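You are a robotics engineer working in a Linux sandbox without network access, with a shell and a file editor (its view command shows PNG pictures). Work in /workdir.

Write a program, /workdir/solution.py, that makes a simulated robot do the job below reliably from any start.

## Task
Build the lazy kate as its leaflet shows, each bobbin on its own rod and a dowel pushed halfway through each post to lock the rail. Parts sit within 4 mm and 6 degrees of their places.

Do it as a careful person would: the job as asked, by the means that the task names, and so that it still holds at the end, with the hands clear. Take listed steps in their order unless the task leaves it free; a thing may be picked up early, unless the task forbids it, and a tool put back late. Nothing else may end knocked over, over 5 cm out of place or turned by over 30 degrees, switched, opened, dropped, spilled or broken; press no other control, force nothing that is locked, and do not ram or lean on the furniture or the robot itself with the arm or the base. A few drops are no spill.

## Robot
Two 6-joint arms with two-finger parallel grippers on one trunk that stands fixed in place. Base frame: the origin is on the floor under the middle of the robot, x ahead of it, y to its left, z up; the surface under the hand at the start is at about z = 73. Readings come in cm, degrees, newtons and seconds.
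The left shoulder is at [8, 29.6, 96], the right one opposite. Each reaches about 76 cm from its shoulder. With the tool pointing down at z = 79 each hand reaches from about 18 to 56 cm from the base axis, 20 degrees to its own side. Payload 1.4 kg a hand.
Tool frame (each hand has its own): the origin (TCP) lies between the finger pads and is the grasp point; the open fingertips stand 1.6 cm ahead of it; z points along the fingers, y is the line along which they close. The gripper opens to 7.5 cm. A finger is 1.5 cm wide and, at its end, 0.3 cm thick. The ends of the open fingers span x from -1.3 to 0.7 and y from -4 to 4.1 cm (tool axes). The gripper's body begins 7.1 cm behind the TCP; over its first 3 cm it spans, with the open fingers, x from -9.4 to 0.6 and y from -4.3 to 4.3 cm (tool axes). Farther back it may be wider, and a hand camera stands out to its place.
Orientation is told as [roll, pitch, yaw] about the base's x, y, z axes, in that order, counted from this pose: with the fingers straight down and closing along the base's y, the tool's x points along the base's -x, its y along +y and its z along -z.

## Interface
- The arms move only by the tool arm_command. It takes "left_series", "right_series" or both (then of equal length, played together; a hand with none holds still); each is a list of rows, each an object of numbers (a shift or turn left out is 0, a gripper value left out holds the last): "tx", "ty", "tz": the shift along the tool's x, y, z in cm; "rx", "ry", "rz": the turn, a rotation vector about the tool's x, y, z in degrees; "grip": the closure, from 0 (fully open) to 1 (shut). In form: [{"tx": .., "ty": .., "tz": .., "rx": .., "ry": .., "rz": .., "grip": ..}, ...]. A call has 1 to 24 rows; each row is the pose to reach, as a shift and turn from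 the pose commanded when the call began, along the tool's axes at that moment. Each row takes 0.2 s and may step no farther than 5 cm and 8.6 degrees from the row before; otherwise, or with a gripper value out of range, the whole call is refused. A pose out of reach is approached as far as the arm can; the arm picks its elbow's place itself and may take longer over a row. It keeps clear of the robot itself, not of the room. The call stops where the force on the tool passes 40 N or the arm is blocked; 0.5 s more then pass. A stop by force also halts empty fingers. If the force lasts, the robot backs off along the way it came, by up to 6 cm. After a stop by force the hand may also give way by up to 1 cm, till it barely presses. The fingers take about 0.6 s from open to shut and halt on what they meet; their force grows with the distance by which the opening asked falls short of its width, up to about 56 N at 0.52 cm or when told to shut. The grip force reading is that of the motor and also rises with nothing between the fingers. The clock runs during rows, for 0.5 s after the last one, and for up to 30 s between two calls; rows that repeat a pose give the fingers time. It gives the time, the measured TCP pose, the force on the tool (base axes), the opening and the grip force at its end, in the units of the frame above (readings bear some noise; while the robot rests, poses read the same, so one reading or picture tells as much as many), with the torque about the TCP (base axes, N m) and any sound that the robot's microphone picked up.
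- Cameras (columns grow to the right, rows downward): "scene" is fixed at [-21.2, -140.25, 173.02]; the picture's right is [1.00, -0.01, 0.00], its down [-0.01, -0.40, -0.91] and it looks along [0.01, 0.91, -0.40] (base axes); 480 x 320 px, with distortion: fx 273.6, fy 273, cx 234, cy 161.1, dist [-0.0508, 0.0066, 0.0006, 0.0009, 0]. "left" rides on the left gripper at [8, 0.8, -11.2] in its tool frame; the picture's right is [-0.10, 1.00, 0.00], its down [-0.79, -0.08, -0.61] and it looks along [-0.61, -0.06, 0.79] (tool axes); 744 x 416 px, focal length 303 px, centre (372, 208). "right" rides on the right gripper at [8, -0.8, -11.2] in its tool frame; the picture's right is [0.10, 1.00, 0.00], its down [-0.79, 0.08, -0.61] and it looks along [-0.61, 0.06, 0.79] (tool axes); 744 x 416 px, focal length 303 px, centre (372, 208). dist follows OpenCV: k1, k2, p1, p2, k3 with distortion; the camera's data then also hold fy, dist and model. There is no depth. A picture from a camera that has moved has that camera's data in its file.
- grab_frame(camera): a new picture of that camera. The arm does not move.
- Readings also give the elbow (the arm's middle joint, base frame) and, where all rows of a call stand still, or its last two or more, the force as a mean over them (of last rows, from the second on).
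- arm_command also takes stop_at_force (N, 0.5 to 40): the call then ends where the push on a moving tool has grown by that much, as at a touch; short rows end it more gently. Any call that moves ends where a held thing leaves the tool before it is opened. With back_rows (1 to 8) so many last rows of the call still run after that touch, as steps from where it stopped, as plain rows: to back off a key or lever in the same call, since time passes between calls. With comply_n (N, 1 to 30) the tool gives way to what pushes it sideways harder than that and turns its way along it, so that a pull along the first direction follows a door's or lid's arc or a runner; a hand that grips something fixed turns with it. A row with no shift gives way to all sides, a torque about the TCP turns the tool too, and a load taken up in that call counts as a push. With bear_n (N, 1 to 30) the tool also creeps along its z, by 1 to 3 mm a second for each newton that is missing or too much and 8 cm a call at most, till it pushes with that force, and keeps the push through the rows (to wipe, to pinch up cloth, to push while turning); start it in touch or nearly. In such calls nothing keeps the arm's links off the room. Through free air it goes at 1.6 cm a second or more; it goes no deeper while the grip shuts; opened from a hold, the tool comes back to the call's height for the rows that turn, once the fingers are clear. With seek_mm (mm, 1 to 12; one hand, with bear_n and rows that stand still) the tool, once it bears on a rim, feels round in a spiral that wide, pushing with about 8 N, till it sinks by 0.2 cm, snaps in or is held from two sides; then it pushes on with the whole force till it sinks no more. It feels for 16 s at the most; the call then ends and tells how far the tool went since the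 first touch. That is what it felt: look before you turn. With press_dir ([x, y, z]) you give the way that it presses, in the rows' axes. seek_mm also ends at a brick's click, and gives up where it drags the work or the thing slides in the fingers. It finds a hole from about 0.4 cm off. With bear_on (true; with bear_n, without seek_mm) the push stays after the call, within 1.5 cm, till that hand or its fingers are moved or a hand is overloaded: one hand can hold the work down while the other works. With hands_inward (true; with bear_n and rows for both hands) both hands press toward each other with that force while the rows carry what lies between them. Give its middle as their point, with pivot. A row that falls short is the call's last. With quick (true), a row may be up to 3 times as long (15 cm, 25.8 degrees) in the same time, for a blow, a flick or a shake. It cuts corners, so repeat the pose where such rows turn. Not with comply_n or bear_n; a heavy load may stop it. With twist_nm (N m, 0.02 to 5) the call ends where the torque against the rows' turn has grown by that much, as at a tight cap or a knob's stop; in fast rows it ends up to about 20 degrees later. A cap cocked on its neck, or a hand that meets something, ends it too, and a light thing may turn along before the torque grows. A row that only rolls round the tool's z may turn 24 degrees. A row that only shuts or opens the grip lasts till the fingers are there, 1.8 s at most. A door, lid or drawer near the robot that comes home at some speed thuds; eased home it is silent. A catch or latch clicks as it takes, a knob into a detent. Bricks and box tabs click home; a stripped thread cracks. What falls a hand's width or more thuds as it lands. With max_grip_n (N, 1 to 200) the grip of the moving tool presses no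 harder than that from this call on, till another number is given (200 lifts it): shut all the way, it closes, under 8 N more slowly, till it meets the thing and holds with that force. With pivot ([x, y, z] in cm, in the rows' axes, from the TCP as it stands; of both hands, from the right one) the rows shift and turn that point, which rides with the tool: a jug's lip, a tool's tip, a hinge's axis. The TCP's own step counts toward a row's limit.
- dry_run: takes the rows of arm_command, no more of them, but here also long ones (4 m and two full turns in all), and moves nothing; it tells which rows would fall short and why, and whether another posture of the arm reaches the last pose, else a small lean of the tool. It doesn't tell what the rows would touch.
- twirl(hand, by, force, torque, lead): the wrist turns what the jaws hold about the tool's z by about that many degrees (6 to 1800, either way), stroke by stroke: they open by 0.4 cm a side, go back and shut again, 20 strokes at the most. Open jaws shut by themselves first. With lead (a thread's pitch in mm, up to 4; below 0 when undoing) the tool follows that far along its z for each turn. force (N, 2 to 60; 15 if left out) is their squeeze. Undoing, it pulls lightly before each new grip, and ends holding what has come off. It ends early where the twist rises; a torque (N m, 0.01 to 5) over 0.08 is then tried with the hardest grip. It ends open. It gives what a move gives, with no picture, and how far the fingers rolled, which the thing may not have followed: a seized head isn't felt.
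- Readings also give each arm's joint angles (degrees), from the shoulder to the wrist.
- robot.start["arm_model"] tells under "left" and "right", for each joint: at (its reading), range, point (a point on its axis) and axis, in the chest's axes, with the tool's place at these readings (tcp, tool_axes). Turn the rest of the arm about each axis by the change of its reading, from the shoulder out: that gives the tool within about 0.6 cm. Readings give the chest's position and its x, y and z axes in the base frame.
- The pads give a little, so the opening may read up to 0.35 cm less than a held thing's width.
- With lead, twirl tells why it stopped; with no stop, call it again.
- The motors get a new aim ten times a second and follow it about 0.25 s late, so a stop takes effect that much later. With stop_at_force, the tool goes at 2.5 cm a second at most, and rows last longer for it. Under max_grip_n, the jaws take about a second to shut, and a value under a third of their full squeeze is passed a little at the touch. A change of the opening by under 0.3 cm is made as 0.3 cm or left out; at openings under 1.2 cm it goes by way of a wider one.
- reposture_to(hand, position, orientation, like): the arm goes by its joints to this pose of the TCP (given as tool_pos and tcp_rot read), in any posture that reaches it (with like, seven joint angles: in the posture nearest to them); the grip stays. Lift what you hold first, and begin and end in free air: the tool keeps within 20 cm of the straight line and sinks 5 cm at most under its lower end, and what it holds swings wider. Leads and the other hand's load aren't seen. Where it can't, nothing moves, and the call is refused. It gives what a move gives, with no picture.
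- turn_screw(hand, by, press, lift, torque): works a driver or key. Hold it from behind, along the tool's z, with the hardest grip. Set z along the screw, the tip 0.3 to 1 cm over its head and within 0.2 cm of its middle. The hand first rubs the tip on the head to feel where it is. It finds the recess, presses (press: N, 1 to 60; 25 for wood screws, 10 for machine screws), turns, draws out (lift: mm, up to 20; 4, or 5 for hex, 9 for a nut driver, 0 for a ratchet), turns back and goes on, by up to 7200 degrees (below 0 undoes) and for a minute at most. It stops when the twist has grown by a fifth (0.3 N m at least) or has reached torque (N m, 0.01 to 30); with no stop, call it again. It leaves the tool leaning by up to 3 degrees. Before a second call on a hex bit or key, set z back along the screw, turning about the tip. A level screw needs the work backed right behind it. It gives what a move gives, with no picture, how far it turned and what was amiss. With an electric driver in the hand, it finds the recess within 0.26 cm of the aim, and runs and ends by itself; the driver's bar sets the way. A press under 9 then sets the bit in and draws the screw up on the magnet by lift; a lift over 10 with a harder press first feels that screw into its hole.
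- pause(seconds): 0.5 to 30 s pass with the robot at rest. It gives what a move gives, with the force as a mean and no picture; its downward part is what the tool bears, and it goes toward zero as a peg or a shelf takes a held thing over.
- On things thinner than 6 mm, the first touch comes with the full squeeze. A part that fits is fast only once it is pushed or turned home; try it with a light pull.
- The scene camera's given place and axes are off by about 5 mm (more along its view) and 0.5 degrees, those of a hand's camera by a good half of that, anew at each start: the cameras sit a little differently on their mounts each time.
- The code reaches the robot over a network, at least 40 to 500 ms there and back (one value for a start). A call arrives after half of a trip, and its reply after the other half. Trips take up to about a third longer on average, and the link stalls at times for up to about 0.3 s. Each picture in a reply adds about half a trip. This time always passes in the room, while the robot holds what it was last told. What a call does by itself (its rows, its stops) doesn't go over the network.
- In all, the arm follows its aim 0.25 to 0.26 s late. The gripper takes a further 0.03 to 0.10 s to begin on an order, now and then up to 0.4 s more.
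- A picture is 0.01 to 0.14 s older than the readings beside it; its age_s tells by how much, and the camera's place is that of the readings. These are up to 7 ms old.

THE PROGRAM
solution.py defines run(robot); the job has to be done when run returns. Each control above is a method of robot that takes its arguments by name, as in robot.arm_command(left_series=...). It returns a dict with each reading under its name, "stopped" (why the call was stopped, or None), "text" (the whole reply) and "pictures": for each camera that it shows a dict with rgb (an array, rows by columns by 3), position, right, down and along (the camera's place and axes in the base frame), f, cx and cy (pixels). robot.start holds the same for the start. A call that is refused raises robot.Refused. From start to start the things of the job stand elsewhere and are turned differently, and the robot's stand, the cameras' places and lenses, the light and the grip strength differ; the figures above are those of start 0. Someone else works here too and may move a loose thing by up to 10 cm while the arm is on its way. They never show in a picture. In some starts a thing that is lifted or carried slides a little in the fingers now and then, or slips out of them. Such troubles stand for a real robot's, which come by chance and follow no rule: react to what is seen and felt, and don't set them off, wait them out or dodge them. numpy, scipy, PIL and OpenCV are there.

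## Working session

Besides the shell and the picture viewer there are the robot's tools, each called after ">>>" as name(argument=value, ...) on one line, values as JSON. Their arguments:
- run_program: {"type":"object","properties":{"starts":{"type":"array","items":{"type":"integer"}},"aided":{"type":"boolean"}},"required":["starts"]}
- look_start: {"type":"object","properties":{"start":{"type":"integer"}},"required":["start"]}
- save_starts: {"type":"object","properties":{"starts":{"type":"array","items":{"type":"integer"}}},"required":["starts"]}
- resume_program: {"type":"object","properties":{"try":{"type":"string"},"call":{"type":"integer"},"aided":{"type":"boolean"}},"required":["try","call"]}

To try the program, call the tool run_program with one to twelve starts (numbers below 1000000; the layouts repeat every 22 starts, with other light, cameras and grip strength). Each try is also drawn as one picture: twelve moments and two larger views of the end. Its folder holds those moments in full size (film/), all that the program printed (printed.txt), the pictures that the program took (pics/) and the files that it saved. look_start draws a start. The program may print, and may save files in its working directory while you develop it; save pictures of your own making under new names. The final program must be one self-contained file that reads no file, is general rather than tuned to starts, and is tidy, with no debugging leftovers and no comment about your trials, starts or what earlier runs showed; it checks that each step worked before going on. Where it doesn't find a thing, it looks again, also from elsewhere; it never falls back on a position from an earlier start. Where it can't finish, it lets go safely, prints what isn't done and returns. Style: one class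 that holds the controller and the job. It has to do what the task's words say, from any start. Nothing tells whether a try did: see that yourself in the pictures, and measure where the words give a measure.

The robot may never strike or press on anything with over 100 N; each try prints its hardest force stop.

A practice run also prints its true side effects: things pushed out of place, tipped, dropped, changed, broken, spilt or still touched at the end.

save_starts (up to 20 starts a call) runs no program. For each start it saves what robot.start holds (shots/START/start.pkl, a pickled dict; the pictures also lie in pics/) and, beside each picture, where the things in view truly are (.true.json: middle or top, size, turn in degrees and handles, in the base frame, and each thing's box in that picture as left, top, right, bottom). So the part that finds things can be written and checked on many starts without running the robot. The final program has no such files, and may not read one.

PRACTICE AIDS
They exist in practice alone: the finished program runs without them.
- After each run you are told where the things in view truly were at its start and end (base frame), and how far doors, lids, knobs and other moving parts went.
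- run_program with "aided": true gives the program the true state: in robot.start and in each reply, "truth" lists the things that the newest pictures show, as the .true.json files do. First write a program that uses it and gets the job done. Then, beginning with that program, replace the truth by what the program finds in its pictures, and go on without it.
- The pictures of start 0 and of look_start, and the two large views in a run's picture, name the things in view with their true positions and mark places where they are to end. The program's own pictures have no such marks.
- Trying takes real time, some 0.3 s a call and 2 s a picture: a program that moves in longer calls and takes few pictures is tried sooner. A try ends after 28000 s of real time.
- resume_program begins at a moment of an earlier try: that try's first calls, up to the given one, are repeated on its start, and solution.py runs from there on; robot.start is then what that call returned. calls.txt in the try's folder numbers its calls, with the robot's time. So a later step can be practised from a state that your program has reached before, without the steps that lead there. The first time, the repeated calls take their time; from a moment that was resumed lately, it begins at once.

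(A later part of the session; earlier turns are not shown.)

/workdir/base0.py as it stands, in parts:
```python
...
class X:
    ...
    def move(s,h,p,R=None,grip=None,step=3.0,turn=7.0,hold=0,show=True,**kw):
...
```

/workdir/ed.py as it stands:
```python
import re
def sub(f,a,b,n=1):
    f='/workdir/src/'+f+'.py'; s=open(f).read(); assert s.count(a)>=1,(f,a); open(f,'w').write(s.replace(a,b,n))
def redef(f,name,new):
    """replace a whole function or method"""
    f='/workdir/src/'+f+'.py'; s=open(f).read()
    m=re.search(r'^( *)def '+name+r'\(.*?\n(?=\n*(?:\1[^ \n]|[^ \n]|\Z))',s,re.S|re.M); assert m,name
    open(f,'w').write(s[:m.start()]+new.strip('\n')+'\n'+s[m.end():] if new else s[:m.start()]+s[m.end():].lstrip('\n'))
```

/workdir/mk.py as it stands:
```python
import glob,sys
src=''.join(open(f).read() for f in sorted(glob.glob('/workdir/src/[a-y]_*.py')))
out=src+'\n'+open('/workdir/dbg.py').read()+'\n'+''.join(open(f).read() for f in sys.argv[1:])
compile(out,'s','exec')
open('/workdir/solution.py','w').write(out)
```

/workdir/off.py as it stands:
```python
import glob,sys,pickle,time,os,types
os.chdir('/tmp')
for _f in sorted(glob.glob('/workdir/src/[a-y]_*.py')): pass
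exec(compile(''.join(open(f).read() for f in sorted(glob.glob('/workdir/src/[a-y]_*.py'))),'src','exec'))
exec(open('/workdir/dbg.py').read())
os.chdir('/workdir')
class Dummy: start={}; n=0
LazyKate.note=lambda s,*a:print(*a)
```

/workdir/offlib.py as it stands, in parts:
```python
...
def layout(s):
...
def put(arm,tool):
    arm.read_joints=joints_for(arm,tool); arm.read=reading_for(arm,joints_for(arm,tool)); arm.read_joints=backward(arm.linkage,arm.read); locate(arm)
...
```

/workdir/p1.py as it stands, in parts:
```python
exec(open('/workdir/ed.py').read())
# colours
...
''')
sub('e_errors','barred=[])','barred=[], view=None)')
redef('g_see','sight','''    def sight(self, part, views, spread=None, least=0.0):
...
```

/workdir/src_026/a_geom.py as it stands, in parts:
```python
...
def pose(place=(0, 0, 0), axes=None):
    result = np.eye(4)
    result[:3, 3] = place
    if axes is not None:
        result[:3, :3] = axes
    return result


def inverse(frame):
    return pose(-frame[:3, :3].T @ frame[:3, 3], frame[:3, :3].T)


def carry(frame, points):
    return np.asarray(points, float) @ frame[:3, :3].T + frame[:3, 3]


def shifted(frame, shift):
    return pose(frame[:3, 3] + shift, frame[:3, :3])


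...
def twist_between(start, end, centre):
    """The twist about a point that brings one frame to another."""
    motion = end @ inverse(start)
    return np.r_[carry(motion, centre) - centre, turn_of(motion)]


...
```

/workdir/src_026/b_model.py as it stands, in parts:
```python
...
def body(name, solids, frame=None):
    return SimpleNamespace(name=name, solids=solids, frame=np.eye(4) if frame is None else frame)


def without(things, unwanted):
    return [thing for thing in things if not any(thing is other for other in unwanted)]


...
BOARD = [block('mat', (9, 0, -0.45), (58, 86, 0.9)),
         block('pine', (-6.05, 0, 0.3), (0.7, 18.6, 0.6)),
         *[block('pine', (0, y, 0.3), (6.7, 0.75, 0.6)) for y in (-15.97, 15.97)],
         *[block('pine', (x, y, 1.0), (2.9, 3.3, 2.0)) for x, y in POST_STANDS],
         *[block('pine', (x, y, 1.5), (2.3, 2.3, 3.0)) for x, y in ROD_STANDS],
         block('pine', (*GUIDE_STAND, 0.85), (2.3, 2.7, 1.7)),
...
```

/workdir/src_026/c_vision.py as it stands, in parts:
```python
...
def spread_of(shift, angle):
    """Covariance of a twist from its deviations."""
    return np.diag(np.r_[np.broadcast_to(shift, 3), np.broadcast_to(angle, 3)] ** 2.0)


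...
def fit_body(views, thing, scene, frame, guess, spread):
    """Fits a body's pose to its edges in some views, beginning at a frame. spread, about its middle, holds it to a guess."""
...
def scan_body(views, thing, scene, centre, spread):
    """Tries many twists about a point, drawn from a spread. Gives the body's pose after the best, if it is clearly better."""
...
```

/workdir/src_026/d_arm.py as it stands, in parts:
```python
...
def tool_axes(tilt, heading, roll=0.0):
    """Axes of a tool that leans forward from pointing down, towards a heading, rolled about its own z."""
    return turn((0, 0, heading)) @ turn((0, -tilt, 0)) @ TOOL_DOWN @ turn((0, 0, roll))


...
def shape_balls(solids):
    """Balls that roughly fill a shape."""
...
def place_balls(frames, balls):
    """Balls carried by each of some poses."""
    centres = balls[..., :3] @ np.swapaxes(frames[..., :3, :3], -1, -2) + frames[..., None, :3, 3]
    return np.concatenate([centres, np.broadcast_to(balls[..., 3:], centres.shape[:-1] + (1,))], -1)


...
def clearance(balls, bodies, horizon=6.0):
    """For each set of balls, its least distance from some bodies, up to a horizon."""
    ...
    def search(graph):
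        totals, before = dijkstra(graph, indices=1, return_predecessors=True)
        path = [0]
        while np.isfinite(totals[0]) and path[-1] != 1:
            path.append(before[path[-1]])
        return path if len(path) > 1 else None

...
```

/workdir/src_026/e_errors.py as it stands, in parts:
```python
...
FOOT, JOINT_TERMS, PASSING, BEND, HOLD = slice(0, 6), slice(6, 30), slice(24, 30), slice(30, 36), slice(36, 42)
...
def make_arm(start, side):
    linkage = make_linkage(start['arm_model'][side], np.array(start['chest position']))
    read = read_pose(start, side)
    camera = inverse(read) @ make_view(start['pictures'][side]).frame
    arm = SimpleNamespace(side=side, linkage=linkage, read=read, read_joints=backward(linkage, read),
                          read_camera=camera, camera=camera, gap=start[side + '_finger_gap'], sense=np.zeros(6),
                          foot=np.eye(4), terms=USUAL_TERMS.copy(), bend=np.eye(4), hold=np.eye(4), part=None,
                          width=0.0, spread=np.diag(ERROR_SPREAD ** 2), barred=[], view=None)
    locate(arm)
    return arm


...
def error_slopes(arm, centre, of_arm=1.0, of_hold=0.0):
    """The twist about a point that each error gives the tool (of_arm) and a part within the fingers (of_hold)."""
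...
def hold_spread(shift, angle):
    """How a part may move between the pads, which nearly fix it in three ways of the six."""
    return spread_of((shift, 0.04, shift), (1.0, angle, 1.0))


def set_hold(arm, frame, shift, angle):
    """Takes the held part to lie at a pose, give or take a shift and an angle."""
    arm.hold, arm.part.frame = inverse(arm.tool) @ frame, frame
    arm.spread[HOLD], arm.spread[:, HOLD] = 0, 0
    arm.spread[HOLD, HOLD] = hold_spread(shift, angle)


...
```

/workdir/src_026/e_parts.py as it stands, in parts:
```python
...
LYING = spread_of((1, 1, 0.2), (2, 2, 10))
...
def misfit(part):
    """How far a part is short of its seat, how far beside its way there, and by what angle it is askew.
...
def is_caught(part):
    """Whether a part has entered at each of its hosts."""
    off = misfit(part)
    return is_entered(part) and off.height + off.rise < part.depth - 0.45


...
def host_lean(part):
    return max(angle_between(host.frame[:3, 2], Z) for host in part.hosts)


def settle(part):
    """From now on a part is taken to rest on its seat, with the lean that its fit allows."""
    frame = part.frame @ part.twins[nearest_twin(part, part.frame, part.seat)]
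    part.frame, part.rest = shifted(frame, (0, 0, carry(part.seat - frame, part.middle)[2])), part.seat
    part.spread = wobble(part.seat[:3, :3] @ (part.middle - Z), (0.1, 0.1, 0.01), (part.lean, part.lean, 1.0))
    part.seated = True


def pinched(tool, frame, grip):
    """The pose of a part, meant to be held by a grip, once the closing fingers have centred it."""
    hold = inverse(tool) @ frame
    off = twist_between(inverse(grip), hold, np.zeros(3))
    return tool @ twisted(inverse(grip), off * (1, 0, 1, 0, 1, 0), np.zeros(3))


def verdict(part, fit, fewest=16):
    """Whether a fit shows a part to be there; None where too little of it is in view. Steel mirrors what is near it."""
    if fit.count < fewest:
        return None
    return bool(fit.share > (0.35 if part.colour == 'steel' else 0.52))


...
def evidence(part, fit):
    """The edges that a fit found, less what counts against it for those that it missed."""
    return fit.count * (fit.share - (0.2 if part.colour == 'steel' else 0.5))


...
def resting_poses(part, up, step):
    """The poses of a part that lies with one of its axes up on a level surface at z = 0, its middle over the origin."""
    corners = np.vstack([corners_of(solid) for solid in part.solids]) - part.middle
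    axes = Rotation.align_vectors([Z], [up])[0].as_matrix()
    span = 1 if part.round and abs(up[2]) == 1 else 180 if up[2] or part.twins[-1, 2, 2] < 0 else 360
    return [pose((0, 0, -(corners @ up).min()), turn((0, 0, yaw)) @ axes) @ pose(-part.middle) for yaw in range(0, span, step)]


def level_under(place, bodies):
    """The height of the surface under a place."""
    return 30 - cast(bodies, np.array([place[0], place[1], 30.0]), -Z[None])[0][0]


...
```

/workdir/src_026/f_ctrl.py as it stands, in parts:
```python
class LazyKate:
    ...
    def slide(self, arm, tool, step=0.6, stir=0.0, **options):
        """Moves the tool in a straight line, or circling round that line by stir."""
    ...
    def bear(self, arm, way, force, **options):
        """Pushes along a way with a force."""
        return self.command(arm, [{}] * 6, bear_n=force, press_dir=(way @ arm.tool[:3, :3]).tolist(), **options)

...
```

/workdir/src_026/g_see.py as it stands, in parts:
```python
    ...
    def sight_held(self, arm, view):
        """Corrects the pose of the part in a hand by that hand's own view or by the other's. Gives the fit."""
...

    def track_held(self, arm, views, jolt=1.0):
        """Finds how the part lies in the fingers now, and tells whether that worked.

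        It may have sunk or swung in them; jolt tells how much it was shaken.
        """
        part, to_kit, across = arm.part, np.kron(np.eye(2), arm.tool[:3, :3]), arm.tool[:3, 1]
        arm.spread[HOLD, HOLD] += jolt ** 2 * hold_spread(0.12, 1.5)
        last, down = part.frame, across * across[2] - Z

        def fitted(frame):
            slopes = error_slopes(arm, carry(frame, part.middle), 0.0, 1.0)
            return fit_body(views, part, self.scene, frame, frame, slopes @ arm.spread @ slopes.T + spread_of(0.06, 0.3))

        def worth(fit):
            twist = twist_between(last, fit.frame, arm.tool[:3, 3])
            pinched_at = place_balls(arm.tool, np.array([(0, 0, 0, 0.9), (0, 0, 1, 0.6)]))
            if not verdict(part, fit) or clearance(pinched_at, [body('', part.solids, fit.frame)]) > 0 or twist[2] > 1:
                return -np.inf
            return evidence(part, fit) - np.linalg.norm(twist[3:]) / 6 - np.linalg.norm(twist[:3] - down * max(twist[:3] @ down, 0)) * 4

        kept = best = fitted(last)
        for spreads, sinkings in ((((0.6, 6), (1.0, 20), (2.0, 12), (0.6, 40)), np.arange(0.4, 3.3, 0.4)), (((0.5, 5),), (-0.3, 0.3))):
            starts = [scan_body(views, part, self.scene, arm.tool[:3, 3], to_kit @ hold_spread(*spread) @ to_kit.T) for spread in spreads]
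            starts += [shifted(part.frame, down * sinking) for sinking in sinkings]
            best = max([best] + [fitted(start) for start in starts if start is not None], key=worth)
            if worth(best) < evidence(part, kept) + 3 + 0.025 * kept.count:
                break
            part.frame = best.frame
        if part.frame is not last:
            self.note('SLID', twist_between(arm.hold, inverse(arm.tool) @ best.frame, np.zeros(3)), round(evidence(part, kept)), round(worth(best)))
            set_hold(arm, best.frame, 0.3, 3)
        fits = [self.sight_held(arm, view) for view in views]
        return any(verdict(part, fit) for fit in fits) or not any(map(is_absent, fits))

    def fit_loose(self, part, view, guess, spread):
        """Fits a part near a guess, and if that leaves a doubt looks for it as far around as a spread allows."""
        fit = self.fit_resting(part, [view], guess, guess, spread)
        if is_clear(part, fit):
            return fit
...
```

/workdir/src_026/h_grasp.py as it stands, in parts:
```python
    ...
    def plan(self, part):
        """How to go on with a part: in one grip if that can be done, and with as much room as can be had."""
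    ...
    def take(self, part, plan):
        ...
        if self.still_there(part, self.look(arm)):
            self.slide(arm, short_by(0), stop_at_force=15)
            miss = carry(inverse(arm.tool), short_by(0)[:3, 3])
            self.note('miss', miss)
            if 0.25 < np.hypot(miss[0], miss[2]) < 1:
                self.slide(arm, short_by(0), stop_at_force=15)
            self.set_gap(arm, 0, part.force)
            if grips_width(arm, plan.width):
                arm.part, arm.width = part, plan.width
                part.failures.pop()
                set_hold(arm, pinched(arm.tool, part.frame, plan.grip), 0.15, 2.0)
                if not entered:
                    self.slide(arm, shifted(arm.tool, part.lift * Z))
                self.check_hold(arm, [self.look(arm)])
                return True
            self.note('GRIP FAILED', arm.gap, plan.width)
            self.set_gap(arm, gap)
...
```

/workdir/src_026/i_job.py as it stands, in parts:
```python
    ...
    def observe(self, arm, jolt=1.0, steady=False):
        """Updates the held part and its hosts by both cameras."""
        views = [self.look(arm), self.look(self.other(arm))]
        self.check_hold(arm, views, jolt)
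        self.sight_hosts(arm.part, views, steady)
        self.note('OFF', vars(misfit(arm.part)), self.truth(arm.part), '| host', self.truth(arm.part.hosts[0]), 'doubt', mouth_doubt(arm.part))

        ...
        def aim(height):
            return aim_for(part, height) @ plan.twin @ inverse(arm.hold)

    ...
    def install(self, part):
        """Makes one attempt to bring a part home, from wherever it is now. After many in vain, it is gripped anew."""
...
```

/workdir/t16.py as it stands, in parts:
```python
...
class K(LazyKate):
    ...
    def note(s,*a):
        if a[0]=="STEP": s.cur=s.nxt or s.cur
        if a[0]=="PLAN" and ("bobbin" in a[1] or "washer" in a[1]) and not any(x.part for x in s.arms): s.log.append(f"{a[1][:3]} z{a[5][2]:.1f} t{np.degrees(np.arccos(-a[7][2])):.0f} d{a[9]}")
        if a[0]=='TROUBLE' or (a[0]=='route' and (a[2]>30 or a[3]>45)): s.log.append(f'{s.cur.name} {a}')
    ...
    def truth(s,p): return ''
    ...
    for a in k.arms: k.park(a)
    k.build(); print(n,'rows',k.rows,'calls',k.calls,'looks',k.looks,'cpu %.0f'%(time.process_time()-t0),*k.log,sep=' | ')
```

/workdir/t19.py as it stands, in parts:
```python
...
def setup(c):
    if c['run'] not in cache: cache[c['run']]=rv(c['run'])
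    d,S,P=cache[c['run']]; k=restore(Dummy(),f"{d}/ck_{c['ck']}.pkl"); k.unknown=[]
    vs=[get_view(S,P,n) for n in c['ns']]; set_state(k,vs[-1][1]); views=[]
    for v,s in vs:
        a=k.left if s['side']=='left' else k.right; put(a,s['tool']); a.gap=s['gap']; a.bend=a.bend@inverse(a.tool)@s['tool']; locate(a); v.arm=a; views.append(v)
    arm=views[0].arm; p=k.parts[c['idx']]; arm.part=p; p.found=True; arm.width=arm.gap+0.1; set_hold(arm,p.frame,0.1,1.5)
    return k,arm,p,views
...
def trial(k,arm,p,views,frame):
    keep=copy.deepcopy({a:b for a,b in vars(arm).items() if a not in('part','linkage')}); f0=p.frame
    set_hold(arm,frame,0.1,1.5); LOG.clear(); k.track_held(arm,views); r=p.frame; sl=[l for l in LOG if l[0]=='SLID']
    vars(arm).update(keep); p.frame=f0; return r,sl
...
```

```bash
cd /workdir && cat > /tmp/e1.py <<'EOF'
exec(open('/workdir/ed.py').read())
sub('e_errors',"hold=np.eye(4), part=None,\n                          width=0.0,","hold=np.eye(4), part=None,\n                          grip=np.eye(4), width=0.0,")
sub('h_grasp',"arm.part, arm.width = part, plan.width","arm.part, arm.grip, arm.width = part, plan.grip, plan.width")
sub('e_parts','''def verdict(part, fit, fewest=16):''','''def strain(tool, frame, other):
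    """How much two poses of a held part differ in the ways that the pads hardly allow."""
    off = twist_between(inverse(tool) @ frame, inverse(tool) @ other, np.zeros(3))
    return ((off[[1, 3, 5]] / (0.08, 1.8, 1.8)) ** 2).sum()


def verdict(part, fit, fewest=16):''')
redef('g_see','track_held','''
    def track_held(self, arm, views, jolt=1.0):
        """Finds how the part lies in the fingers now, and tells whether that worked.

        It may have sunk or swung in them; jolt tells how much it was shaken. A sinking is only believed where it
        leaves the part clear of the base, which would hide the end that tells.
        """
        part, tool, across = arm.part, arm.tool, arm.tool[:3, 1]
        arm.spread[HOLD, HOLD] += jolt ** 2 * hold_spread(0.12, 1.5)
        last, taken, down = part.frame, tool @ inverse(arm.grip), across * across[2] - Z
        pads, to_kit = place_balls(tool, np.array([(0, 0, 0, 0.9), (0, 0, 1, 0.6)])), np.kron(np.eye(2), tool[:3, :3])

        def fitted(frame):
            slopes = error_slopes(arm, carry(frame, part.middle), 0.0, 1.0)
            return fit_body(views, part, self.scene, frame, frame, slopes @ arm.spread @ slopes.T + spread_of(0.06, 0.3))

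        def worth(fit):
            twist, as_taken = (twist_between(frame, fit.frame, tool[:3, 3]) for frame in (last, taken))
            buried = max(twist[2], as_taken[2] - 0.1) < -0.25 and clearance(place_balls(fit.frame, shape_balls(part.solids)), [self.base]) < 0.5
            if not verdict(part, fit) or clearance(pads, [body('', part.solids, fit.frame)]) > 0 or buried or min(twist[2], as_taken[2]) > 1:
                return -np.inf
            oddness = min(np.linalg.norm(move[3:]) / 6 + np.linalg.norm(move[:3] - down * max(move[:3] @ down, 0)) * 4 for move in (twist, as_taken))
            return evidence(part, fit) - oddness - min(strain(tool, fit.frame, other) for other in (last, pinched(tool, fit.frame, arm.grip)))

        kept = best = fitted(last)
        for spreads, sinkings in ((((0.6, 6), (1.0, 20), (2.0, 12), (0.6, 40)), np.arange(0.4, 3.3, 0.4)), (((0.5, 5),), (-0.3, 0.3))):
            starts = [scan_body(views, part, self.scene, tool[:3, 3], to_kit @ hold_spread(*spread) @ to_kit.T) for spread in spreads]
            starts += [shifted(pinched(tool, part.frame, arm.grip), down * sinking) for sinking in sinkings] + [taken]
            best = max([best] + [fitted(start) for start in starts if start is not None], key=worth)
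            if worth(best) < evidence(part, kept) + 3 + 0.025 * kept.count:
                break
            part.frame = best.frame
        if part.frame is not last:
            self.note('SLID', twist_between(arm.hold, inverse(arm.tool) @ best.frame, np.zeros(3)), round(evidence(part, kept)), round(worth(best)))
            set_hold(arm, best.frame, 0.3, 3)
        fits = [self.sight_held(arm, view) for view in views]
        return any(verdict(part, fit) for fit in fits) or not any(map(is_absent, fits))
''')
EOF
python /tmp/e1.py && python mk.py && cat offlib.py | head -40; cat show2.py | head -30
```

```text
exec(open('/workdir/off.py').read())
import json
def layout(s):
    st=pickle.load(open(f'/workdir/shots/{s}/start.pkl','rb'))
    r=Dummy(); r.start=st
    k=LazyKate(r)
    T=json.load(open(f'/workdir/shots/{s}/pics/000_scene.true.json'))['things']
    for c in ('left','right'): T+=json.load(open(f'/workdir/shots/{s}/pics/000_{c}.true.json'))['things']
    g=[t for t in T if 'dowel' in t['name']]; K=np.array((g[0]['centre'][0]+12.5,max(t['centre'][1] for t in g)+24,73.9))
    for a in k.arms: a.foot=pose(-K); locate(a)
    k.unknown=[]; k.K=K
    for p in k.parts:
        if not p.loose: continue
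        key={'rail':'top rail','peg':'tension peg'}.get(p.name,p.name.split()[0]+' plying')
        t=next((t for t in T if key in t['name']),None)
        if t is None: print('no truth',p.name); p.found=True; continue
        c=np.array(t['centre'])-K
        if p.name=='rail': R=turn((0,0,t['yaw']+90))
        elif t['tilt']: R=turn((0,0,t['yaw']+90))@turn((0,90,0))
        else: R=np.eye(3)
        p.frame=p.rest=pose(c,R)@pose(-p.middle); p.found=True; p.spread=LYING
    return k
def put(arm,tool):
    arm.read_joints=joints_for(arm,tool); arm.read=reading_for(arm,joints_for(arm,tool)); arm.read_joints=backward(arm.linkage,arm.read); locate(arm)
def tdesc(tool):
    z=tool[:3,2]; return 'tilt %.0f head %.0f'%(np.degrees(np.arccos(-z[2])),np.degrees(np.arctan2(z[1],z[0])))
import zlib
def run_views(run):
    d=sorted(glob.glob(f'/workdir/runs/{run}*'))[0]
    S=pickle.load(open(d+'/states.pkl','rb')); P=sorted((f for f in glob.glob(d+'/pics/*.png') if not os.path.basename(f).startswith('000_')),key=lambda f:int(os.path.basename(f).split('_')[0]))
    return d,S,P
def get_view(S,P,n):
    s=next(s for s in S if s['n']==n); f=P[s['pic']-1]
    j=json.load(open(f[:-4]+'.json')); j['rgb']=cv2.imread(f)[:,:,::-1]; v=make_view(j); v.name=f'{n}.png'; v.file=f
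    v.frame=s['frame']; v.hidden=np.unpackbits(np.frombuffer(zlib.decompress(s['hidden']),np.uint8))[:v.hidden.size].reshape(v.hidden.shape)>0
    return v,s
def set_state(k,s):
    for p,(f,fo) in zip(k.parts,s['parts']): p.frame=f; p.found=fo
    k.base.frame=s['base']
def load_ck(d):
# show2.py RUN partidx n...  -> raw crops with the estimate at the NEXT state drawn
exec(open('/workdir/offlib.py').read())
def rv(run):
    d=f'/workdir/runs/{run}'
    S=pickle.load(open(d+'/states.pkl','rb')); P=sorted((f for f in glob.glob(d+'/pics/*.png') if not os.path.basename(f).startswith('000_')),key=lambda f:int(os.path.basename(f).split('_')[0]))
    return d,S,P
if __name__=='__main__':
    ims=[]
    for spec in sys.argv[1:]:
        run,n=spec.split(':')[:2]; d,S,P=rv(run); v,s=get_view(S,P,int(n)); im=cv2.imread(v.file)
        if len(spec.split(':'))>2:
            x0,y0,x1,y1=map(int,spec.split(':')[2].split(',')); im=cv2.resize(im[y0:y1,x0:x1],(744,416),interpolation=cv2.INTER_CUBIC)
        cv2.putText(im,f'{run}:{n} {s["side"]}',(5,18),0,0.6,(0,255,255),2); ims.append(im)
    while len(ims)%2: ims.append(ims[0]*0)
    cv2.imwrite('/workdir/v/m.png',np.vstack([np.hstack(ims[i:i+2]) for i in range(0,len(ims),2)]))
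```

```bash
cd /workdir && sed -i "s/arm.width=arm.gap+0.1; set_hold(arm,p.frame,0.1,1.5)/arm.width=arm.gap+0.1; arm.grip=c['grip']; set_hold(arm,p.frame,0.1,1.5)/" t19.py && cat > t31.py <<'EOF'
# replays the cases in which a SLID was noted; compares with truth. t31.py half
import os,sys
os.environ['LIB']='1'; half_=int(sys.argv[1]); sys.argv=['x','1']
exec(open('/workdir/t19.py').read())
C=[c for c in cases if c['slid'] and c['true'] is not None]
for i,c in enumerate(C):
    if i%2!=half_: continue
    k,arm,p,views=setup(c); f0=p.frame
    e0=carry(f0,p.middle)-c['true']
    r,sl=trial(k,arm,p,views,f0); e=carry(r,p.middle)-c['true']
    n0,n1=np.linalg.norm(e0),np.linalg.norm(e)
    if n1>0.3 or c['err']>0.3 or n0>0.45: print(c['run'],c['ns'],c['name'],'before %.2f old %.2f new %.2f'%(n0,c['err'],n1),e,'SLID' if sl else '', 'WORSE' if n1>c['err']+0.1 else '')
print(len(C))
EOF
(python t31.py 0 > /tmp/a0.txt 2>&1 &) ; python t31.py 1 > /tmp/a1.txt 2>&1; sleep 15; cat /tmp/a0.txt /tmp/a1.txt | sort
```

```text
024_start1 [160, 161] rod before 0.10 old 0.34 new 0.07 [ 0.05 -0.03 -0.04]  
024_start11 [145, 146] rod before 0.06 old 1.96 new 0.75 [-0.03 -0.06 -0.75] SLID 
024_start14 [114, 115] rod before 0.15 old 0.33 new 0.30 [-0.28  0.1   0.04]  
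024_start14 [117, 118] rod before 0.40 old 3.14 new 0.41 [-0.16  0.19 -0.32]  
024_start14 [121, 122] rod before 3.13 old 3.04 new 3.16 [-0.21  0.23 -3.15] SLID WORSE
024_start14 [127, 128] rod before 2.90 old 3.81 new 2.90 [ 0.03 -0.07 -2.9 ]  
024_start14 [166, 167] rod before 0.17 old 2.84 new 0.29 [ 0.15 -0.25 -0.01] SLID 
024_start14 [181, 182] rod before 0.56 old 0.92 new 0.56 [ 0.22 -0.43  0.28]  
024_start14 [193, 194] rod before 0.66 old 1.07 new 1.05 [-0.01 -0.1   1.05] SLID 
024_start14 [231, 232] rod before 0.10 old 0.83 new 0.07 [-0.05 -0.02  0.04] SLID 
024_start15 [104, 105] rod before 0.14 old 0.65 new 0.22 [ 0.06 -0.05 -0.21]  
024_start16 [110, 111] rod before 0.16 old 2.01 new 0.32 [-0.3   0.09 -0.02]  
024_start16 [71, 72] post before 0.15 old 0.69 new 0.13 [ 0.01 -0.04 -0.12]  
024_start17 [102, 103] rod before 0.06 old 0.43 new 0.06 [-0.   -0.05 -0.03]  
024_start17 [232, 233] washer before 0.34 old 0.43 new 0.34 [ 0.17 -0.11 -0.27]  
024_start17 [63, 64] post before 0.81 old 0.18 new 0.09 [ 0.07 -0.   -0.06] SLID 
024_start4 [31, 32] post before 0.86 old 0.04 new 0.03 [-0.01  0.01  0.03] SLID 
024_start7 [67, 68] post before 0.08 old 0.56 new 0.07 [ 0.03  0.04 -0.05]  
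024_start7 [73, 74] post before 0.75 old 0.18 new 0.26 [-0.01 -0.02 -0.26] SLID 
024_start9 [103, 104] rod before 0.10 old 0.14 new 0.30 [-0.07 -0.07 -0.29]  WORSE
024_start9 [73, 74] post before 0.11 old 0.70 new 0.13 [-0.11 -0.   -0.06]  
025_start10 [138, 139] rod before 0.09 old 2.08 new 0.07 [-0.06 -0.01 -0.03]  
025_start10 [158, 159] rod before 0.86 old 0.07 new 0.07 [-0.07  0.    0.  ] SLID 
025_start11 [171, 172] rod before 0.18 old 2.89 new 0.30 [-0.27 -0.04 -0.1 ]  
025_start19 [107, 108] rod before 0.10 old 2.08 new 0.10 [ 0.03  0.05 -0.08]  
025_start19 [32, 33] post before 0.49 old 0.31 new 0.05 [-0.01  0.03  0.03]  
025_start2 [137, 138] rod before 0.14 old 3.32 new 0.16 [-0.09  0.06 -0.11]  
025_start2 [70, 71] post before 0.11 old 0.55 new 0.04 [-0.03  0.    0.02]  
025_start2 [73, 74] post before 0.55 old 0.57 new 0.59 [-0.03  0.04 -0.59] SLID 
025_start2 [85, 86] post before 1.01 old 0.02 new 0.02 [-0.02 -0.    0.  ] SLID 
025_start20 [132, 133] rod before 0.25 old 0.36 new 0.28 [-0.01 -0.03  0.28] SLID 
025_start20 [165, 166] rod before 0.08 old 0.52 new 0.10 [-0.09  0.02 -0.03]  
025_start21 [190, 191] rod before 0.04 old 2.02 new 0.05 [-0.03 -0.03 -0.02]  
025_start21 [77, 78] post before 0.18 old 0.66 new 0.05 [-0.05 -0.01 -0.01] SLID 
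025_start21 [86, 87] post before 0.77 old 0.21 new 0.24 [-0.01  0.03 -0.24] SLID 
025_start6 [102, 103] rod before 0.21 old 0.40 new 0.42 [-0.01 -0.11 -0.4 ]  
025_start6 [78, 79] post before 0.05 old 0.64 new 0.08 [-0.07  0.01 -0.02]  
026_start23 [109, 110] rod before 0.30 old 0.51 new 0.49 [-0.05 -0.1  -0.48]  
026_start23 [115, 116] rod before 0.47 old 0.13 new 0.04 [ 0.01 -0.03  0.02] SLID 
026_start23 [158, 159] rod before 0.09 old 1.95 new 0.09 [ 0.04 -0.07  0.04]  
026_start23 [411, 412] red bobbin before 0.46 old 0.10 new 0.32 [ 0.06 -0.19 -0.25]  WORSE
026_start26 [619, 620] guide before 0.20 old 1.95 new 0.26 [-0.21  0.01  0.15]  
026_start27 [139, 140] rod before 0.09 old 2.72 new 0.09 [-0.05 -0.01  0.08]  
026_start27 [387, 388] red bobbin before 0.46 old 0.12 new 0.13 [-0.07 -0.07  0.09] SLID 
026_start27 [86, 87] post before 0.74 old 0.11 new 0.09 [ 0.01 -0.09 -0.  ] SLID 
026_start30 [69, 70] post before 0.03 old 0.57 new 0.08 [0.02 0.08 0.01]  
026_start35 [129, 130] rod before 1.89 old 0.10 new 0.07 [-0.03 -0.05  0.04] SLID 
026_start35 [173, 174] rod before 0.19 old 0.34 new 0.35 [-0.26 -0.05  0.23]  
026_start37 [70, 71] post before 0.76 old 0.08 new 0.06 [ 0.04  0.04 -0.02] SLID 
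026_start39 [150, 151] rod before 0.13 old 0.68 new 0.13 [-0.07 -0.02 -0.12]  
026_start39 [156, 157] rod before 0.88 old 0.50 new 0.75 [-0.09  0.07 -0.74] SLID WORSE
026_start39 [176, 177] rod before 0.28 old 0.35 new 0.14 [-0.11 -0.05 -0.06] SLID 
026_start39 [37, 38] post before 0.70 old 0.06 new 0.18 [0.09 0.16 0.  ] SLID WORSE
026_start39 [76, 77] post before 0.09 old 0.66 new 0.11 [-0.07  0.09  0.02]  
026_start42 [166, 167] rod before 0.22 old 2.15 new 0.27 [-0.19  0.02 -0.18]  
026_start44 [101, 102] rod before 0.24 old 0.41 new 0.29 [-0.16 -0.24  0.04]  
026_start44 [110, 111] rod before 0.38 old 2.76 new 0.43 [-0.36 -0.23  0.01]  
133
133
```

```bash
cd /workdir && grep -h -B3 -A1 "SLID" runs/02[456]_*/notes.txt | grep -A1 SLID | grep -v "^--" | paste - - | awk '{print}' | grep " rod " | python -c "
import sys,re,numpy as np
for l in sys.stdin:
    m=re.search(r'SLID \[(.*?)\] (\S+) (\S+)',l); v=np.array(m[1].split(),float)
    if np.hypot(v[0],v[2])>0.5: print(v.round(1),m[2],m[3],l.split('held')[1][:30])
" | head -60
```

```text
[ 0.6  0.   0.7  0.2 -0.6 -0.2] 42 48  own rod True 0.94 64 [-0.06 -
[ 1.3 -0.   1.6 -0.4 -0.1  0.2] 35 43  own rod True 0.46 70 [-0.09  
[ 2.5  0.   1.3  0.3  1.  -0.2] 14 22  own rod True 0.71 38 [-0.03  
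[-0.3 -0.1  0.6 -0.   6.8  0.2] 50 60  own rod True 0.8 60 [-0.09  0
[ 0.8 -0.   0.4 -0.   0.3  0. ] 59 65  own rod True 0.81 64 [ 0.   -
[ 2.  -0.   2.   0.2  0.5 -0.1] 4 10  own rod True 0.38 37 [ 0.06 -
[  0.3  -0.1   0.4  -0.9 -17.8  -0.4] 0 6  own rod False 0.31 52 [-0.01 
[ 0.2  0.  -0.7 -1.7  8.  -1.4] 3 10  own rod False 0.33 49 [-0.09 
[ 0.6  0.   0.5  0.   0.  -0.1] 22 31  own rod True 0.5 46 [-0.03 -0
[ 0.5  0.   0.3  0.   0.  -0. ] 26 33  own rod True 0.39 66 [ 0.01 -
[ 1.7  0.   1.  -0.   1.4  0.1] 20 28  own rod True 0.57 40 [-0.12  
[ 1.3  0.   1.5 -0.2  1.1  0.1] 17 23  own rod True 0.48 48 [ 0.08 -
[ 0.6 -0.   0.6  0.1 -2.  -0.2] 63 79  own rod True 0.96 68 [ 0.02 -
[ 2.3  0.   1.6  0.2  1.2 -0.2] 17 22  own rod True 0.63 35 [ 0.08 -
[ 1.5 -0.   1.3  0.   0.3 -0. ] 23 31  own rod True 0.57 44 [-0.06  
[ 2.8  0.   1.6  0.2  1.4 -0.2] 18 25  own rod True 0.63 38 [-0.18  
[ 1.6 -0.   1.3  0.   0.5 -0. ] 28 34  own rod True 0.52 46 [-0.03 -
[-0.5  0.  -0.2 -0.1 13.7 -0.4] 35 56  own rod True 0.82 57 [-0.08  
[ 1.3 -0.   1.5  0.   0.2 -0.1] 21 26  own rod True 0.42 43 [ 0.21 -
[ 0.7  0.   0.4 -0.2  1.3  0.2] 39 45  own rod True 0.9 68 [-0.02 -0
[ 1.   0.   0.6 -0.1  1.1  0.1] 39 49  own rod True 0.9 70 [-0.16 -0
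[ 2.2 -0.   1.8  0.   0.1 -0.1] 37 43  own rod True 0.55 58 [-0.06  
[ 0.7  0.   0.6 -0.1  1.4  0.1] 43 51  own rod True 0.96 68 [ 0.02  
[ 1.1 -0.   1.5 -0.  -1.1  0. ] 52 65  own rod True 0.64 84 [ 0.3  -
[ 0.5 -0.   0.5 -0.3  0.8  0.2] 38 44  own rod True 0.57 69 [ 0.03 -
[ 1.6  0.   1.2  0.2  0.  -0.7] 17 24  own rod True 0.5 36 [ 0.02 -0
[ 2.2  0.1  1.6 -0.7  3.   1. ] 22 29  own rod True 0.41 58 [ 0.07 -
```

```bash
cd /workdir && (python t19.py 16 "" 0 > /tmp/a0.txt 2>&1 &) ; python t19.py 16 "" 1 > /tmp/a1.txt 2>&1; sleep 20; cat /tmp/a0.txt /tmp/a1.txt | cut -c1-200
```

```text
JUMP 024_start14 [69] post [('SLID', array([ 0.74,  0.03,  1.3 , -0.42, -0.57, -0.31]), 28, 45)] was slid
MISS 024_start14 [69] post slide 2.2 7 left 1.6 [(array([ 2.03,  0.04,  3.07, -0.41,  6.79, -0.35]), (20, 46))]
MISS 024_start7 [55] post slide 1.9 6 left 0.8 [(array([ 1.28,  0.01,  2.05, -0.46,  8.8 , -0.67]), (25, 48))]
MISS 024_start9 [129] rod slide 1.1 1 left 0.5 [(array([ 0.86, -0.  ,  1.11,  0.14, -2.43, -0.11]), (33, 48))]
MISS 025_start0 [580] dowel slide 0.4 4 left 0.9 []
MISS 025_start10 [126] rod slide 2.4 3 left 0.6 [(array([ 1.75,  0.  ,  2.04,  0.35, -0.57, -0.22]), (23, 49))]
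JUMP 025_start19 [65] post [('SLID', array([ 0.09, -0.02,  0.68, -0.33,  2.49,  0.  ]), 43, 50)] 
MISS 025_start19 [65] post slide 2.4 -6 left 0.8 [(array([ 1.16, -0.  ,  2.79, -0.44, -4.42, -0.07]), (22, 50))]
MISS 025_start19 [171, 172] rod slide 1.1 4 left 1.2 []
MISS 025_start2 [596] dowel slide 0.6 -1 left 0.6 []
MISS 025_start20 [120] rod slide 2.5 6 left 1.2 [(array([ 2.  , -0.  ,  2.25,  0.26, -0.06, -0.17]), (21, 51))]
MISS 025_start21 [572] dowel slide 0.7 -4 left 0.8 []
JUMP 025_start3 [55] post [('SLID', array([ 0.56, -0.03,  0.7 , -0.11, -1.03, -0.49]), 30, 39)] was slid
MISS 025_start3 [55] post slide 1.9 -5 left 0.9 [(array([ 1.35, -0.03,  2.49, -0.14, -5.59, -0.49]), (20, 39))]
MISS 025_start3 [136] rod slide 1.0 -5 left 0.9 [(array([ 0.33,  0.  ,  0.44, -0.2 ,  0.24,  0.22]), (30, 40))]
MISS 026_start26 [128] rod slide 2.0 4 left 0.7 [(array([ 1.55,  0.  ,  1.76,  0.25, -0.17, -0.15]), (25, 51))]
JUMP 026_start27 [49, 50] post [] 
MISS 026_start27 [49, 50] post slide 2.2 -4 left 0.9 [(array([2.2 , 0.05, 0.93, 0.11, 0.32, 0.06]), (20, 67))]
MISS 026_start35 [141, 142] rod slide 1.1 4 left 1.0 []
MISS 026_start37 [181, 182] rod slide 2.4 5 left 2.5 []
JUMP 026_start39 [31] post [('SLID', array([ 0.19,  0.01,  0.69, -1.18,  1.57, -0.48]), 40, 48)] was slid
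MISS 026_start39 [31] post slide 1.6 1 left 0.8 [(array([ 1.  ,  0.03,  2.08, -1.08,  3.  , -0.41]), (26, 46))]
MISS 026_start39 [495] dowel slide 0.7 -3 left 0.7 []
('rod', 1) [12.  0.  5.]
('bobbin', 1) [12.  0.  0.]
('post', 2) [10.  1.  1.]
('washer', 2) [4. 0. 0.]
('bobbin', 2) [7. 0. 0.]
('dowel', 2) [8. 0. 0.]
('peg', 1) [8. 0. 0.]
('guide', 1) [9. 0. 0.]
('post', 1) [8. 4. 5.]
('washer', 1) [7. 0. 0.]
('rail', 1) [6. 0. 0.]
('peg', 2) [8. 0. 0.]
('guide', 2) [6. 0. 0.]
('rail', 2) [10.  0.  0.]
('dowel', 1) [7. 0. 4.]
('rod', 2) [6. 0. 3.]
cpu 165.217661805
MISS 024_start13 [749] dowel slide 0.4 5 left 1.0 []
MISS 024_start13 [818, 819] peg slide 0.7 6 left 0.8 [(array([ 0.64, -0.01,  0.19, -0.56, 21.04,  1.24]), (-16, 9))]
MISS 024_start13 [848, 849] guide slide 2.3 -3 left 2.3 []
MISS 024_start14 [179] rod slide 2.4 -1 left 2.4 []
MISS 024_start15 [569] dowel slide 0.7 -3 left 0.6 []
MISS 024_start16 [633, 634] guide slide 1.6 5 left 1.0 [(array([ 1.45, -0.06,  0.04, -1.  ,  6.55, -0.69]), (-8, 15))]
MISS 024_start17 [572] dowel slide 0.4 8 left 1.2 []
MISS 024_start4 [58] post slide 0.5 -3 left 0.6 []
MISS 024_start5 [107, 108] rod slide 2.1 -4 left 0.7 [(array([ 1.1 , -0.  ,  1.09, -0.03, -3.62, -0.06]), (35, 43))]
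MISS 024_start5 [627, 628] guide slide 1.4 7 left 0.6 [(array([ 1.22,  0.01,  1.01, -0.16, -0.74, -0.9 ]), (-11, 5))]
MISS 024_start7 [73, 74] post slide 0.7 -2 left 1.0 []
MISS 024_start9 [64] post slide 1.2 4 left 0.5 [(array([ 0.97, -0.  ,  1.46,  0.11,  3.33,  0.19]), (30, 43))]
MISS 025_start10 [64] post slide 2.2 -7 left 0.8 [(array([ 1.09,  0.02,  2.6 , -0.99, -3.64, -0.92]), (22, 48))]
MISS 025_start11 [519] dowel slide 0.5 -2 left 0.5 []
MISS 025_start3 [505, 506] dowel slide 0.6 -7 left 0.7 []
MISS 025_start6 [153, 154] rod slide 1.6 -1 left 1.6 []
MISS 025_start7 [114] rod slide 2.2 4 left 1.0 [(array([ 1.78, -0.01,  2.04,  0.26, -1.03, -0.17]), (24, 51))]
MISS 026_start23 [604] dowel slide 0.7 -2 left 0.7 []
MISS 026_start26 [27] post slide 1.5 3 left 0.7 [(array([ 1.19, -0.  ,  1.94, -0.08,  3.19, -0.14]), (28, 52))]
JUMP 026_start26 [607, 608] guide [('SLID', array([ 0.38, -0.01, -0.51, -0.61, -5.96,  0.01]), 8, 20)] was slid
MISS 026_start26 [607, 608] guide slide 1.1 3 left 0.7 [(array([ 1.07,  0.  ,  0.28, -0.53, -0.75, -0.1 ]), (-7, 17))]
JUMP 026_start35 [126] rod [('SLID', array([ 0.78,  0.01,  0.86, -0.05,  0.2 ,  0.06]), 40, 51)] was slid
MISS 026_start35 [126] rod slide 0.6 -6 left 1.2 [(array([ 0.84,  0.01,  1.23, -0.17, -1.71,  0.17]), (37, 47))]
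MISS 026_start35 [449] dowel slide 0.5 3 left 0.7 []
MISS 026_start37 [506] dowel slide 0.6 1 left 0.7 []
MISS 026_start39 [650, 651] guide slide 1.6 7 left 1.5 []
('post', 1) [10.  0.  4.]
('washer', 1) [11.  0.  0.]
('bobbin', 1) [5. 0. 0.]
('rod', 2) [8. 0. 2.]
('rail', 1) [11.  0.  0.]
('dowel', 1) [9. 0. 7.]
('peg', 2) [8. 0. 1.]
('guide', 2) [10.  1.  5.]
('rod', 1) [5. 1. 3.]
('rail', 2) [6. 0. 0.]
('washer', 2) [10.  0.  0.]
('bobbin', 2) [8. 0. 0.]
('peg', 1) [8. 0. 0.]
('guide', 1) [7. 0. 0.]
('post', 2) [5. 0. 1.]
('dowel', 2) [7. 0. 1.]
cpu 158.146296785
```

```bash
cd /workdir && cat > /tmp/e2.py <<'EOF'
exec(open('/workdir/ed.py').read())
redef('i_job','push_home','''
    def push_home(self, arm, part, aim, drop):
        """Slides the held part on to where it is let go. If it does not get deep enough to stand, it is drawn out again."""
        way = -part.seat[:3, 2]
        for attempt in range(5):
            if attempt % 2 and not drop:
                self.bear(arm, way, 7 + 5 * attempt)
            else:
                self.slide(arm, aim(drop or -0.15), 0.6 if part.depth > 5 else 0.3, 0.2 * (attempt > 1), stop_at_force=12)
            self.observe(arm)
            if not is_caught(part):
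                break
            enough = part.depth - 1 if attempt == 4 else drop + 1 if drop else 0.17 + 0.12 * attempt
            if misfit(part).height < enough or host_lean(part) > 4.5:
                return
        self.slide(arm, aim(part.depth + part.hover), 0.4, stop_at_force=20)
        raise RuntimeError(f'the {part.name} hangs on its way in')
''')
EOF
python /tmp/e2.py; grep -H "TROUBLE" runs/02[2-6]_*/notes.txt | cut -c6-140 | awk -F'TROUBLE' '{split($1,a,"/"); k=a[1] $2; if(!(k in s)){s[k]=0; o[n++]=k}; s[k]++} END{for(i=0;i<n;i++) print o[i], "x" s[o[i]]}'
```

```text
022_start10 the rail was not found x1
022_start10 the yellow bobbin could not be picked up x1
022_start10 there is no free way for the right arm x3
022_start2 there is no free way for the left arm x1
022_start2 the left arm did not arrive: None x1
022_start2 the yellow bobbin does not go in x1
022_start2 no hand can get at the dowel x10
023_start1 no hand can get at the rail x13
023_start11 the washer does not go in x1
023_start11 no hand can get at the yellow bobbin x14
023_start15 no hand can get at the rail x14
023_start17 no hand can get at the yellow bobbin x14
023_start4 the right arm did not arrive: None x14
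023_start5 the red bobbin does not go in x1
023_start5 no hand can get at the dowel x14
023_start7 the dowel does not go in x1
023_start7 no hand can get at the dowel x14
023_start8 no hand can get at the red bobbin x14
023_start9 no hand can get at the yellow bobbin x14
024_start11 the washer slipped from the left hand x1
024_start13 the yellow bobbin was not found x2
024_start13 the yellow bobbin does not go in x1
024_start15 the yellow bobbin does not go in x1
024_start17 the washer does not go in x1
024_start7 the left arm did not arrive: None x1
024_start7 the left arm did not arrive: stopped in row 11 (left hand): the held thing left the tool; the command x1
024_start7 the red bobbin does not go in x1
024_start7 no hand can get at the dowel x9
025_start0 the blue bobbin slipped in the right hand x1
025_start0 the dowel does not sit right x3
025_start10 the dowel does not sit right x2
025_start11 the dowel does not sit right x3
025_start12 the dowel does not sit right x3
025_start18 the dowel does not sit right x2
025_start19 the dowel does not sit right x2
025_start2 the post hangs on its way in x1
025_start2 the dowel does not sit right x2
025_start20 the washer does not go in x7
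025_start20 the yellow bobbin slipped in the right hand x2
025_start20 the blue bobbin slipped in the right hand x1
025_start20 the dowel does not sit right x3
025_start21 the dowel does not sit right x2
025_start3 the post slipped in the left hand x1
025_start3 the washer does not go in x1
025_start3 the dowel does not sit right x3
025_start6 the rod hangs on its way in x1
025_start6 the dowel does not sit right x3
025_start7 the dowel does not sit right x2
026_start23 the rod hangs on its way in x1
026_start23 the dowel does not sit right x2
026_start26 the rail slipped in the left hand x1
026_start26 the dowel does not sit right x2
026_start27 the washer slipped in the left hand x1
026_start27 the red bobbin does not go in x1
026_start27 the dowel does not sit right x2
026_start30 the dowel does not sit right x3
026_start31 the blue bobbin does not go in x1
026_start31 the dowel does not sit right x2
026_start31 the guide slipped in the right hand x1
026_start31 no hand can get at the guide x15
026_start35 the dowel does not sit right x2
026_start36 the dowel does not sit right x2
026_start37 the dowel does not sit right x3
026_start38 the dowel does not sit right x2
026_start39 the rod hangs on its way in x1
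026_start39 the dowel does not sit right x2
026_start42 the dowel does not sit right x2
026_start44 the rod does not sit right x1
026_start44 no hand can get at the rod x15
```

```bash
cd /workdir && cat > t32.py <<'EOF'
# kinematic drop test: t32.py count seed idx...
import sys
ARGS=sys.argv[1:]; sys.argv=['x']
exec(open('/workdir/t16.py').read())
N=int(ARGS[0]); rng=np.random.default_rng(int(ARGS[1]))
for idx in map(int,ARGS[2:]):
    ok=0; t0=time.process_time(); det=0
    for trial in range(N):
        n=int(rng.integers(20)); k=layout(n); k.__class__=K; k.rows=k.calls=k.looks=0; k.log=[]; k.cur=k.nxt=p=k.parts[idx]
        for q in k.parts[:idx]: q.frame=q.seat; q.loose=False; settle(q)
        for a in k.arms: put(a,a.foot@pose((28,34*(1 if a is k.left else -1),102),tool_axes(15,-10*(1 if a is k.left else -1))))
        a,b=carry(p.frame,p.middle),carry(p.seat,p.middle); balls=shape_balls(p.solids)
        while True:
            at=a+(b-a)*rng.uniform()+rng.normal(0,5,3); up=p.ups[rng.integers(len(p.ups))]
            if 'bobbin' not in p.name and p.name in('peg',) and rng.uniform()<.7: up=X
            R=resting_poses(p,up,5); f=R[rng.integers(len(R))]; lv=level_under(at,[k.board,k.base,k.table])
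            if lv not in (0,) and abs(lv)>0.01 and abs(lv-2.4)>0.01 and abs(lv+0.9)>0.01 or at[0]<-20.5: continue
            f=shifted(f,(at[0],at[1],lv))
            if clearance(place_balls(f,balls),without(k.scene,[p]))>-0.06: break
        p.frame=p.rest=f; p.loose=True; p.spread=LYING; stops=[]
        sd=k.set_down; k.set_down=lambda part,plan:(stops.append(1),sd(part,plan))
        err=None
        for att in range(4):
            p.attempts+=1
            try: k.install(p); err=None; break
            except RuntimeError as e: err=str(e); p.found=True
        ok+=err is None; det+=len(stops)
        room=clearance(place_balls(f,balls),without(k.scene,[p,k.table,k.board]+[k.base]*(lv>1))+[body('',BOARD[1:])])
        if err: print(' ',p.name,'layout',n,'at',carry(f,p.middle),'axis',f[:3,2],'room %.1f'%room,err,'stops',len(stops))
    print(p.name,ok,'of',N,'detours',det,'cpu %.0f'%(time.process_time()-t0),flush=True)
EOF
python mk.py; (python t32.py 16 1 0 3 6 9 > /tmp/a0.txt 2>&1 &) ; timeout 550 python t32.py 16 2 15 14 12 11 > /tmp/a1.txt 2>&1; cat /tmp/a0.txt /tmp/a1.txt | cut -c1-200
```

```text
Traceback (most recent call last):
  File "/workdir/t32.py", line 28, in <module>
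    room=clearance(place_balls(f,balls),without(k.scene,[p,k.table,k.board]+[k.base]*(lv>1))+[body('',BOARD[1:])])
                                                                            ~~~~~~~~^^~~~~~
TypeError: can't multiply sequence by non-int of type 'numpy.bool'
Traceback (most recent call last):
  File "/workdir/t32.py", line 28, in <module>
    room=clearance(place_balls(f,balls),without(k.scene,[p,k.table,k.board]+[k.base]*(lv>1))+[body('',BOARD[1:])])
                                                                            ~~~~~~~~^^~~~~~
TypeError: can't multiply sequence by non-int of type 'numpy.bool'
```

```bash
cd /workdir && sed -i 's/\[k.base\]\*(lv>1)/[k.base]*int(lv>1)/' t32.py; (python t32.py 16 1 0 3 6 9 > /tmp/a0.txt 2>&1 &) ; timeout 550 python t32.py 16 2 15 14 12 11 > /tmp/a1.txt 2>&1; cat /tmp/a0.txt /tmp/a1.txt | cut -c1-200
```

```text
  post layout 15 at [-3.04  4.31  3.59] axis [ 0.94 -0.34  0.  ] room 1.8 no hand can get at the post stops 0
  post layout 5 at [1.39 8.72 3.59] axis [0.87 0.5  0.  ] room 2.3 no hand can get at the post stops 0
no truth peg
  post layout 9 at [ 6.3  18.67  1.39] axis [-0.5   0.87  0.  ] room 0.3 no hand can get at the post stops 0
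  post layout 13 at [1.26 8.32 3.59] axis [-0.94 -0.34  0.  ] room 2.3 no hand can get at the post stops 0
  post layout 15 at [ 0.19 21.84  1.39] axis [-1.    0.09  0.  ] room -0.0 no hand can get at the post stops 0
  post layout 3 at [ 5.18 -3.44  3.59] axis [ 0.87 -0.5   0.  ] room 4.5 no hand can get at the post stops 0
  post layout 9 at [-2.15 12.07  3.59] axis [-0.71  0.71  0.  ] room 2.1 no hand can get at the post stops 0
post 9 of 16 detours 1 cpu 5
  rod layout 18 at [19.59 22.2   0.39] axis [ 0.87 -0.5   0.  ] room 0.7 no hand can get at the rod stops 0
  rod layout 18 at [18.09 25.41  0.39] axis [ 0.91 -0.42  0.  ] room 0.7 no hand can get at the rod stops 0
  rod layout 19 at [ 7.69 18.95  0.39] axis [-1.   -0.09  0.  ] room 1.6 no hand can get at the rod stops 0
  rod layout 13 at [ 8.33 26.96  0.39] axis [-0.82 -0.57  0.  ] room 0.1 no hand can get at the rod stops 0
  rod layout 12 at [ 8.5  22.64  0.39] axis [ 0.77 -0.64  0.  ] room 0.1 no hand can get at the rod stops 0
rod 11 of 16 detours 5 cpu 12
no truth peg
washer 16 of 16 detours 1 cpu 12
no truth peg
blue bobbin 16 of 16 detours 3 cpu 10
  guide layout 14 at [ 11.29 -29.3    0.69] axis [0.94 0.34 0.  ] room 4.6 no hand can get at the guide stops 0
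  guide layout 5 at [  0.11 -20.23   0.69] axis [-0.91  0.42  0.  ] room 1.6 no hand can get at the guide stops 0
  guide layout 10 at [-3.92 -6.9   3.3 ] axis [ 0.42 -0.91  0.  ] room 1.2 no hand can get at the guide stops 0
  guide layout 16 at [ 14.26 -28.45   0.69] axis [-0.77  0.64  0.  ] room 6.0 no hand can get at the guide stops 0
  guide layout 6 at [  9.72 -12.22   0.9 ] axis [-0.98 -0.17  0.  ] room -0.0 no hand can get at the guide stops 0
  guide layout 8 at [ 10.55 -31.41   0.69] axis [-1.   -0.09  0.  ] room 3.2 no hand can get at the guide stops 0
  guide layout 17 at [-2.89 -9.31  3.3 ] axis [ 0.91 -0.42  0.  ] room 0.2 no hand can get at the guide stops 0
  guide layout 12 at [  8.1 -22.9   0.9] axis [ 0.97 -0.26  0.  ] room 5.3 no hand can get at the guide stops 0
  guide layout 19 at [  8.8  -16.42   0.9 ] axis [ 0.57 -0.82  0.  ] room 0.6 no hand can get at the guide stops 0
  guide layout 13 at [-12.22  -2.24   0.9 ] axis [-0.17 -0.98  0.  ] room 3.2 the guide could not be picked up stops 40
  guide layout 16 at [ 10.12 -32.77   0.9 ] axis [-0.5   0.87  0.  ] room 0.2 the guide could not be picked up stops 40
  guide layout 0 at [  6.71 -22.51   0.9 ] axis [0.26 0.97 0.  ] room 3.6 no hand can get at the guide stops 0
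guide 4 of 16 detours 80 cpu 84
  peg layout 8 at [ 15.06 -10.84   2.35] axis [-0.  0. -1.] room 2.3 the peg could not be picked up stops 26
  peg layout 1 at [  1.76 -26.61   1.09] axis [-0.98  0.17  0.  ] room 6.0 no hand can get at the peg stops 0
  peg layout 8 at [9.07 1.76 1.09] axis [-1.   -0.09  0.  ] room 1.1 no hand can get at the peg stops 0
  peg layout 7 at [ -0.9  -25.41   1.09] axis [-0.87  0.5   0.  ] room 6.0 no hand can get at the peg stops 0
peg 12 of 16 detours 35 cpu 63
no truth peg
dowel 16 of 16 detours 0 cpu 10
  rail layout 7 at [-5.46 -0.14  3.37] axis [ 0.26 -0.02  0.97] room 1.8 no hand can get at the rail stops 0
  rail layout 6 at [-4.56 -6.4   3.37] axis [0.24 0.09 0.97] room 0.3 no hand can get at the rail stops 0
rail 14 of 16 detours 0 cpu 5
```

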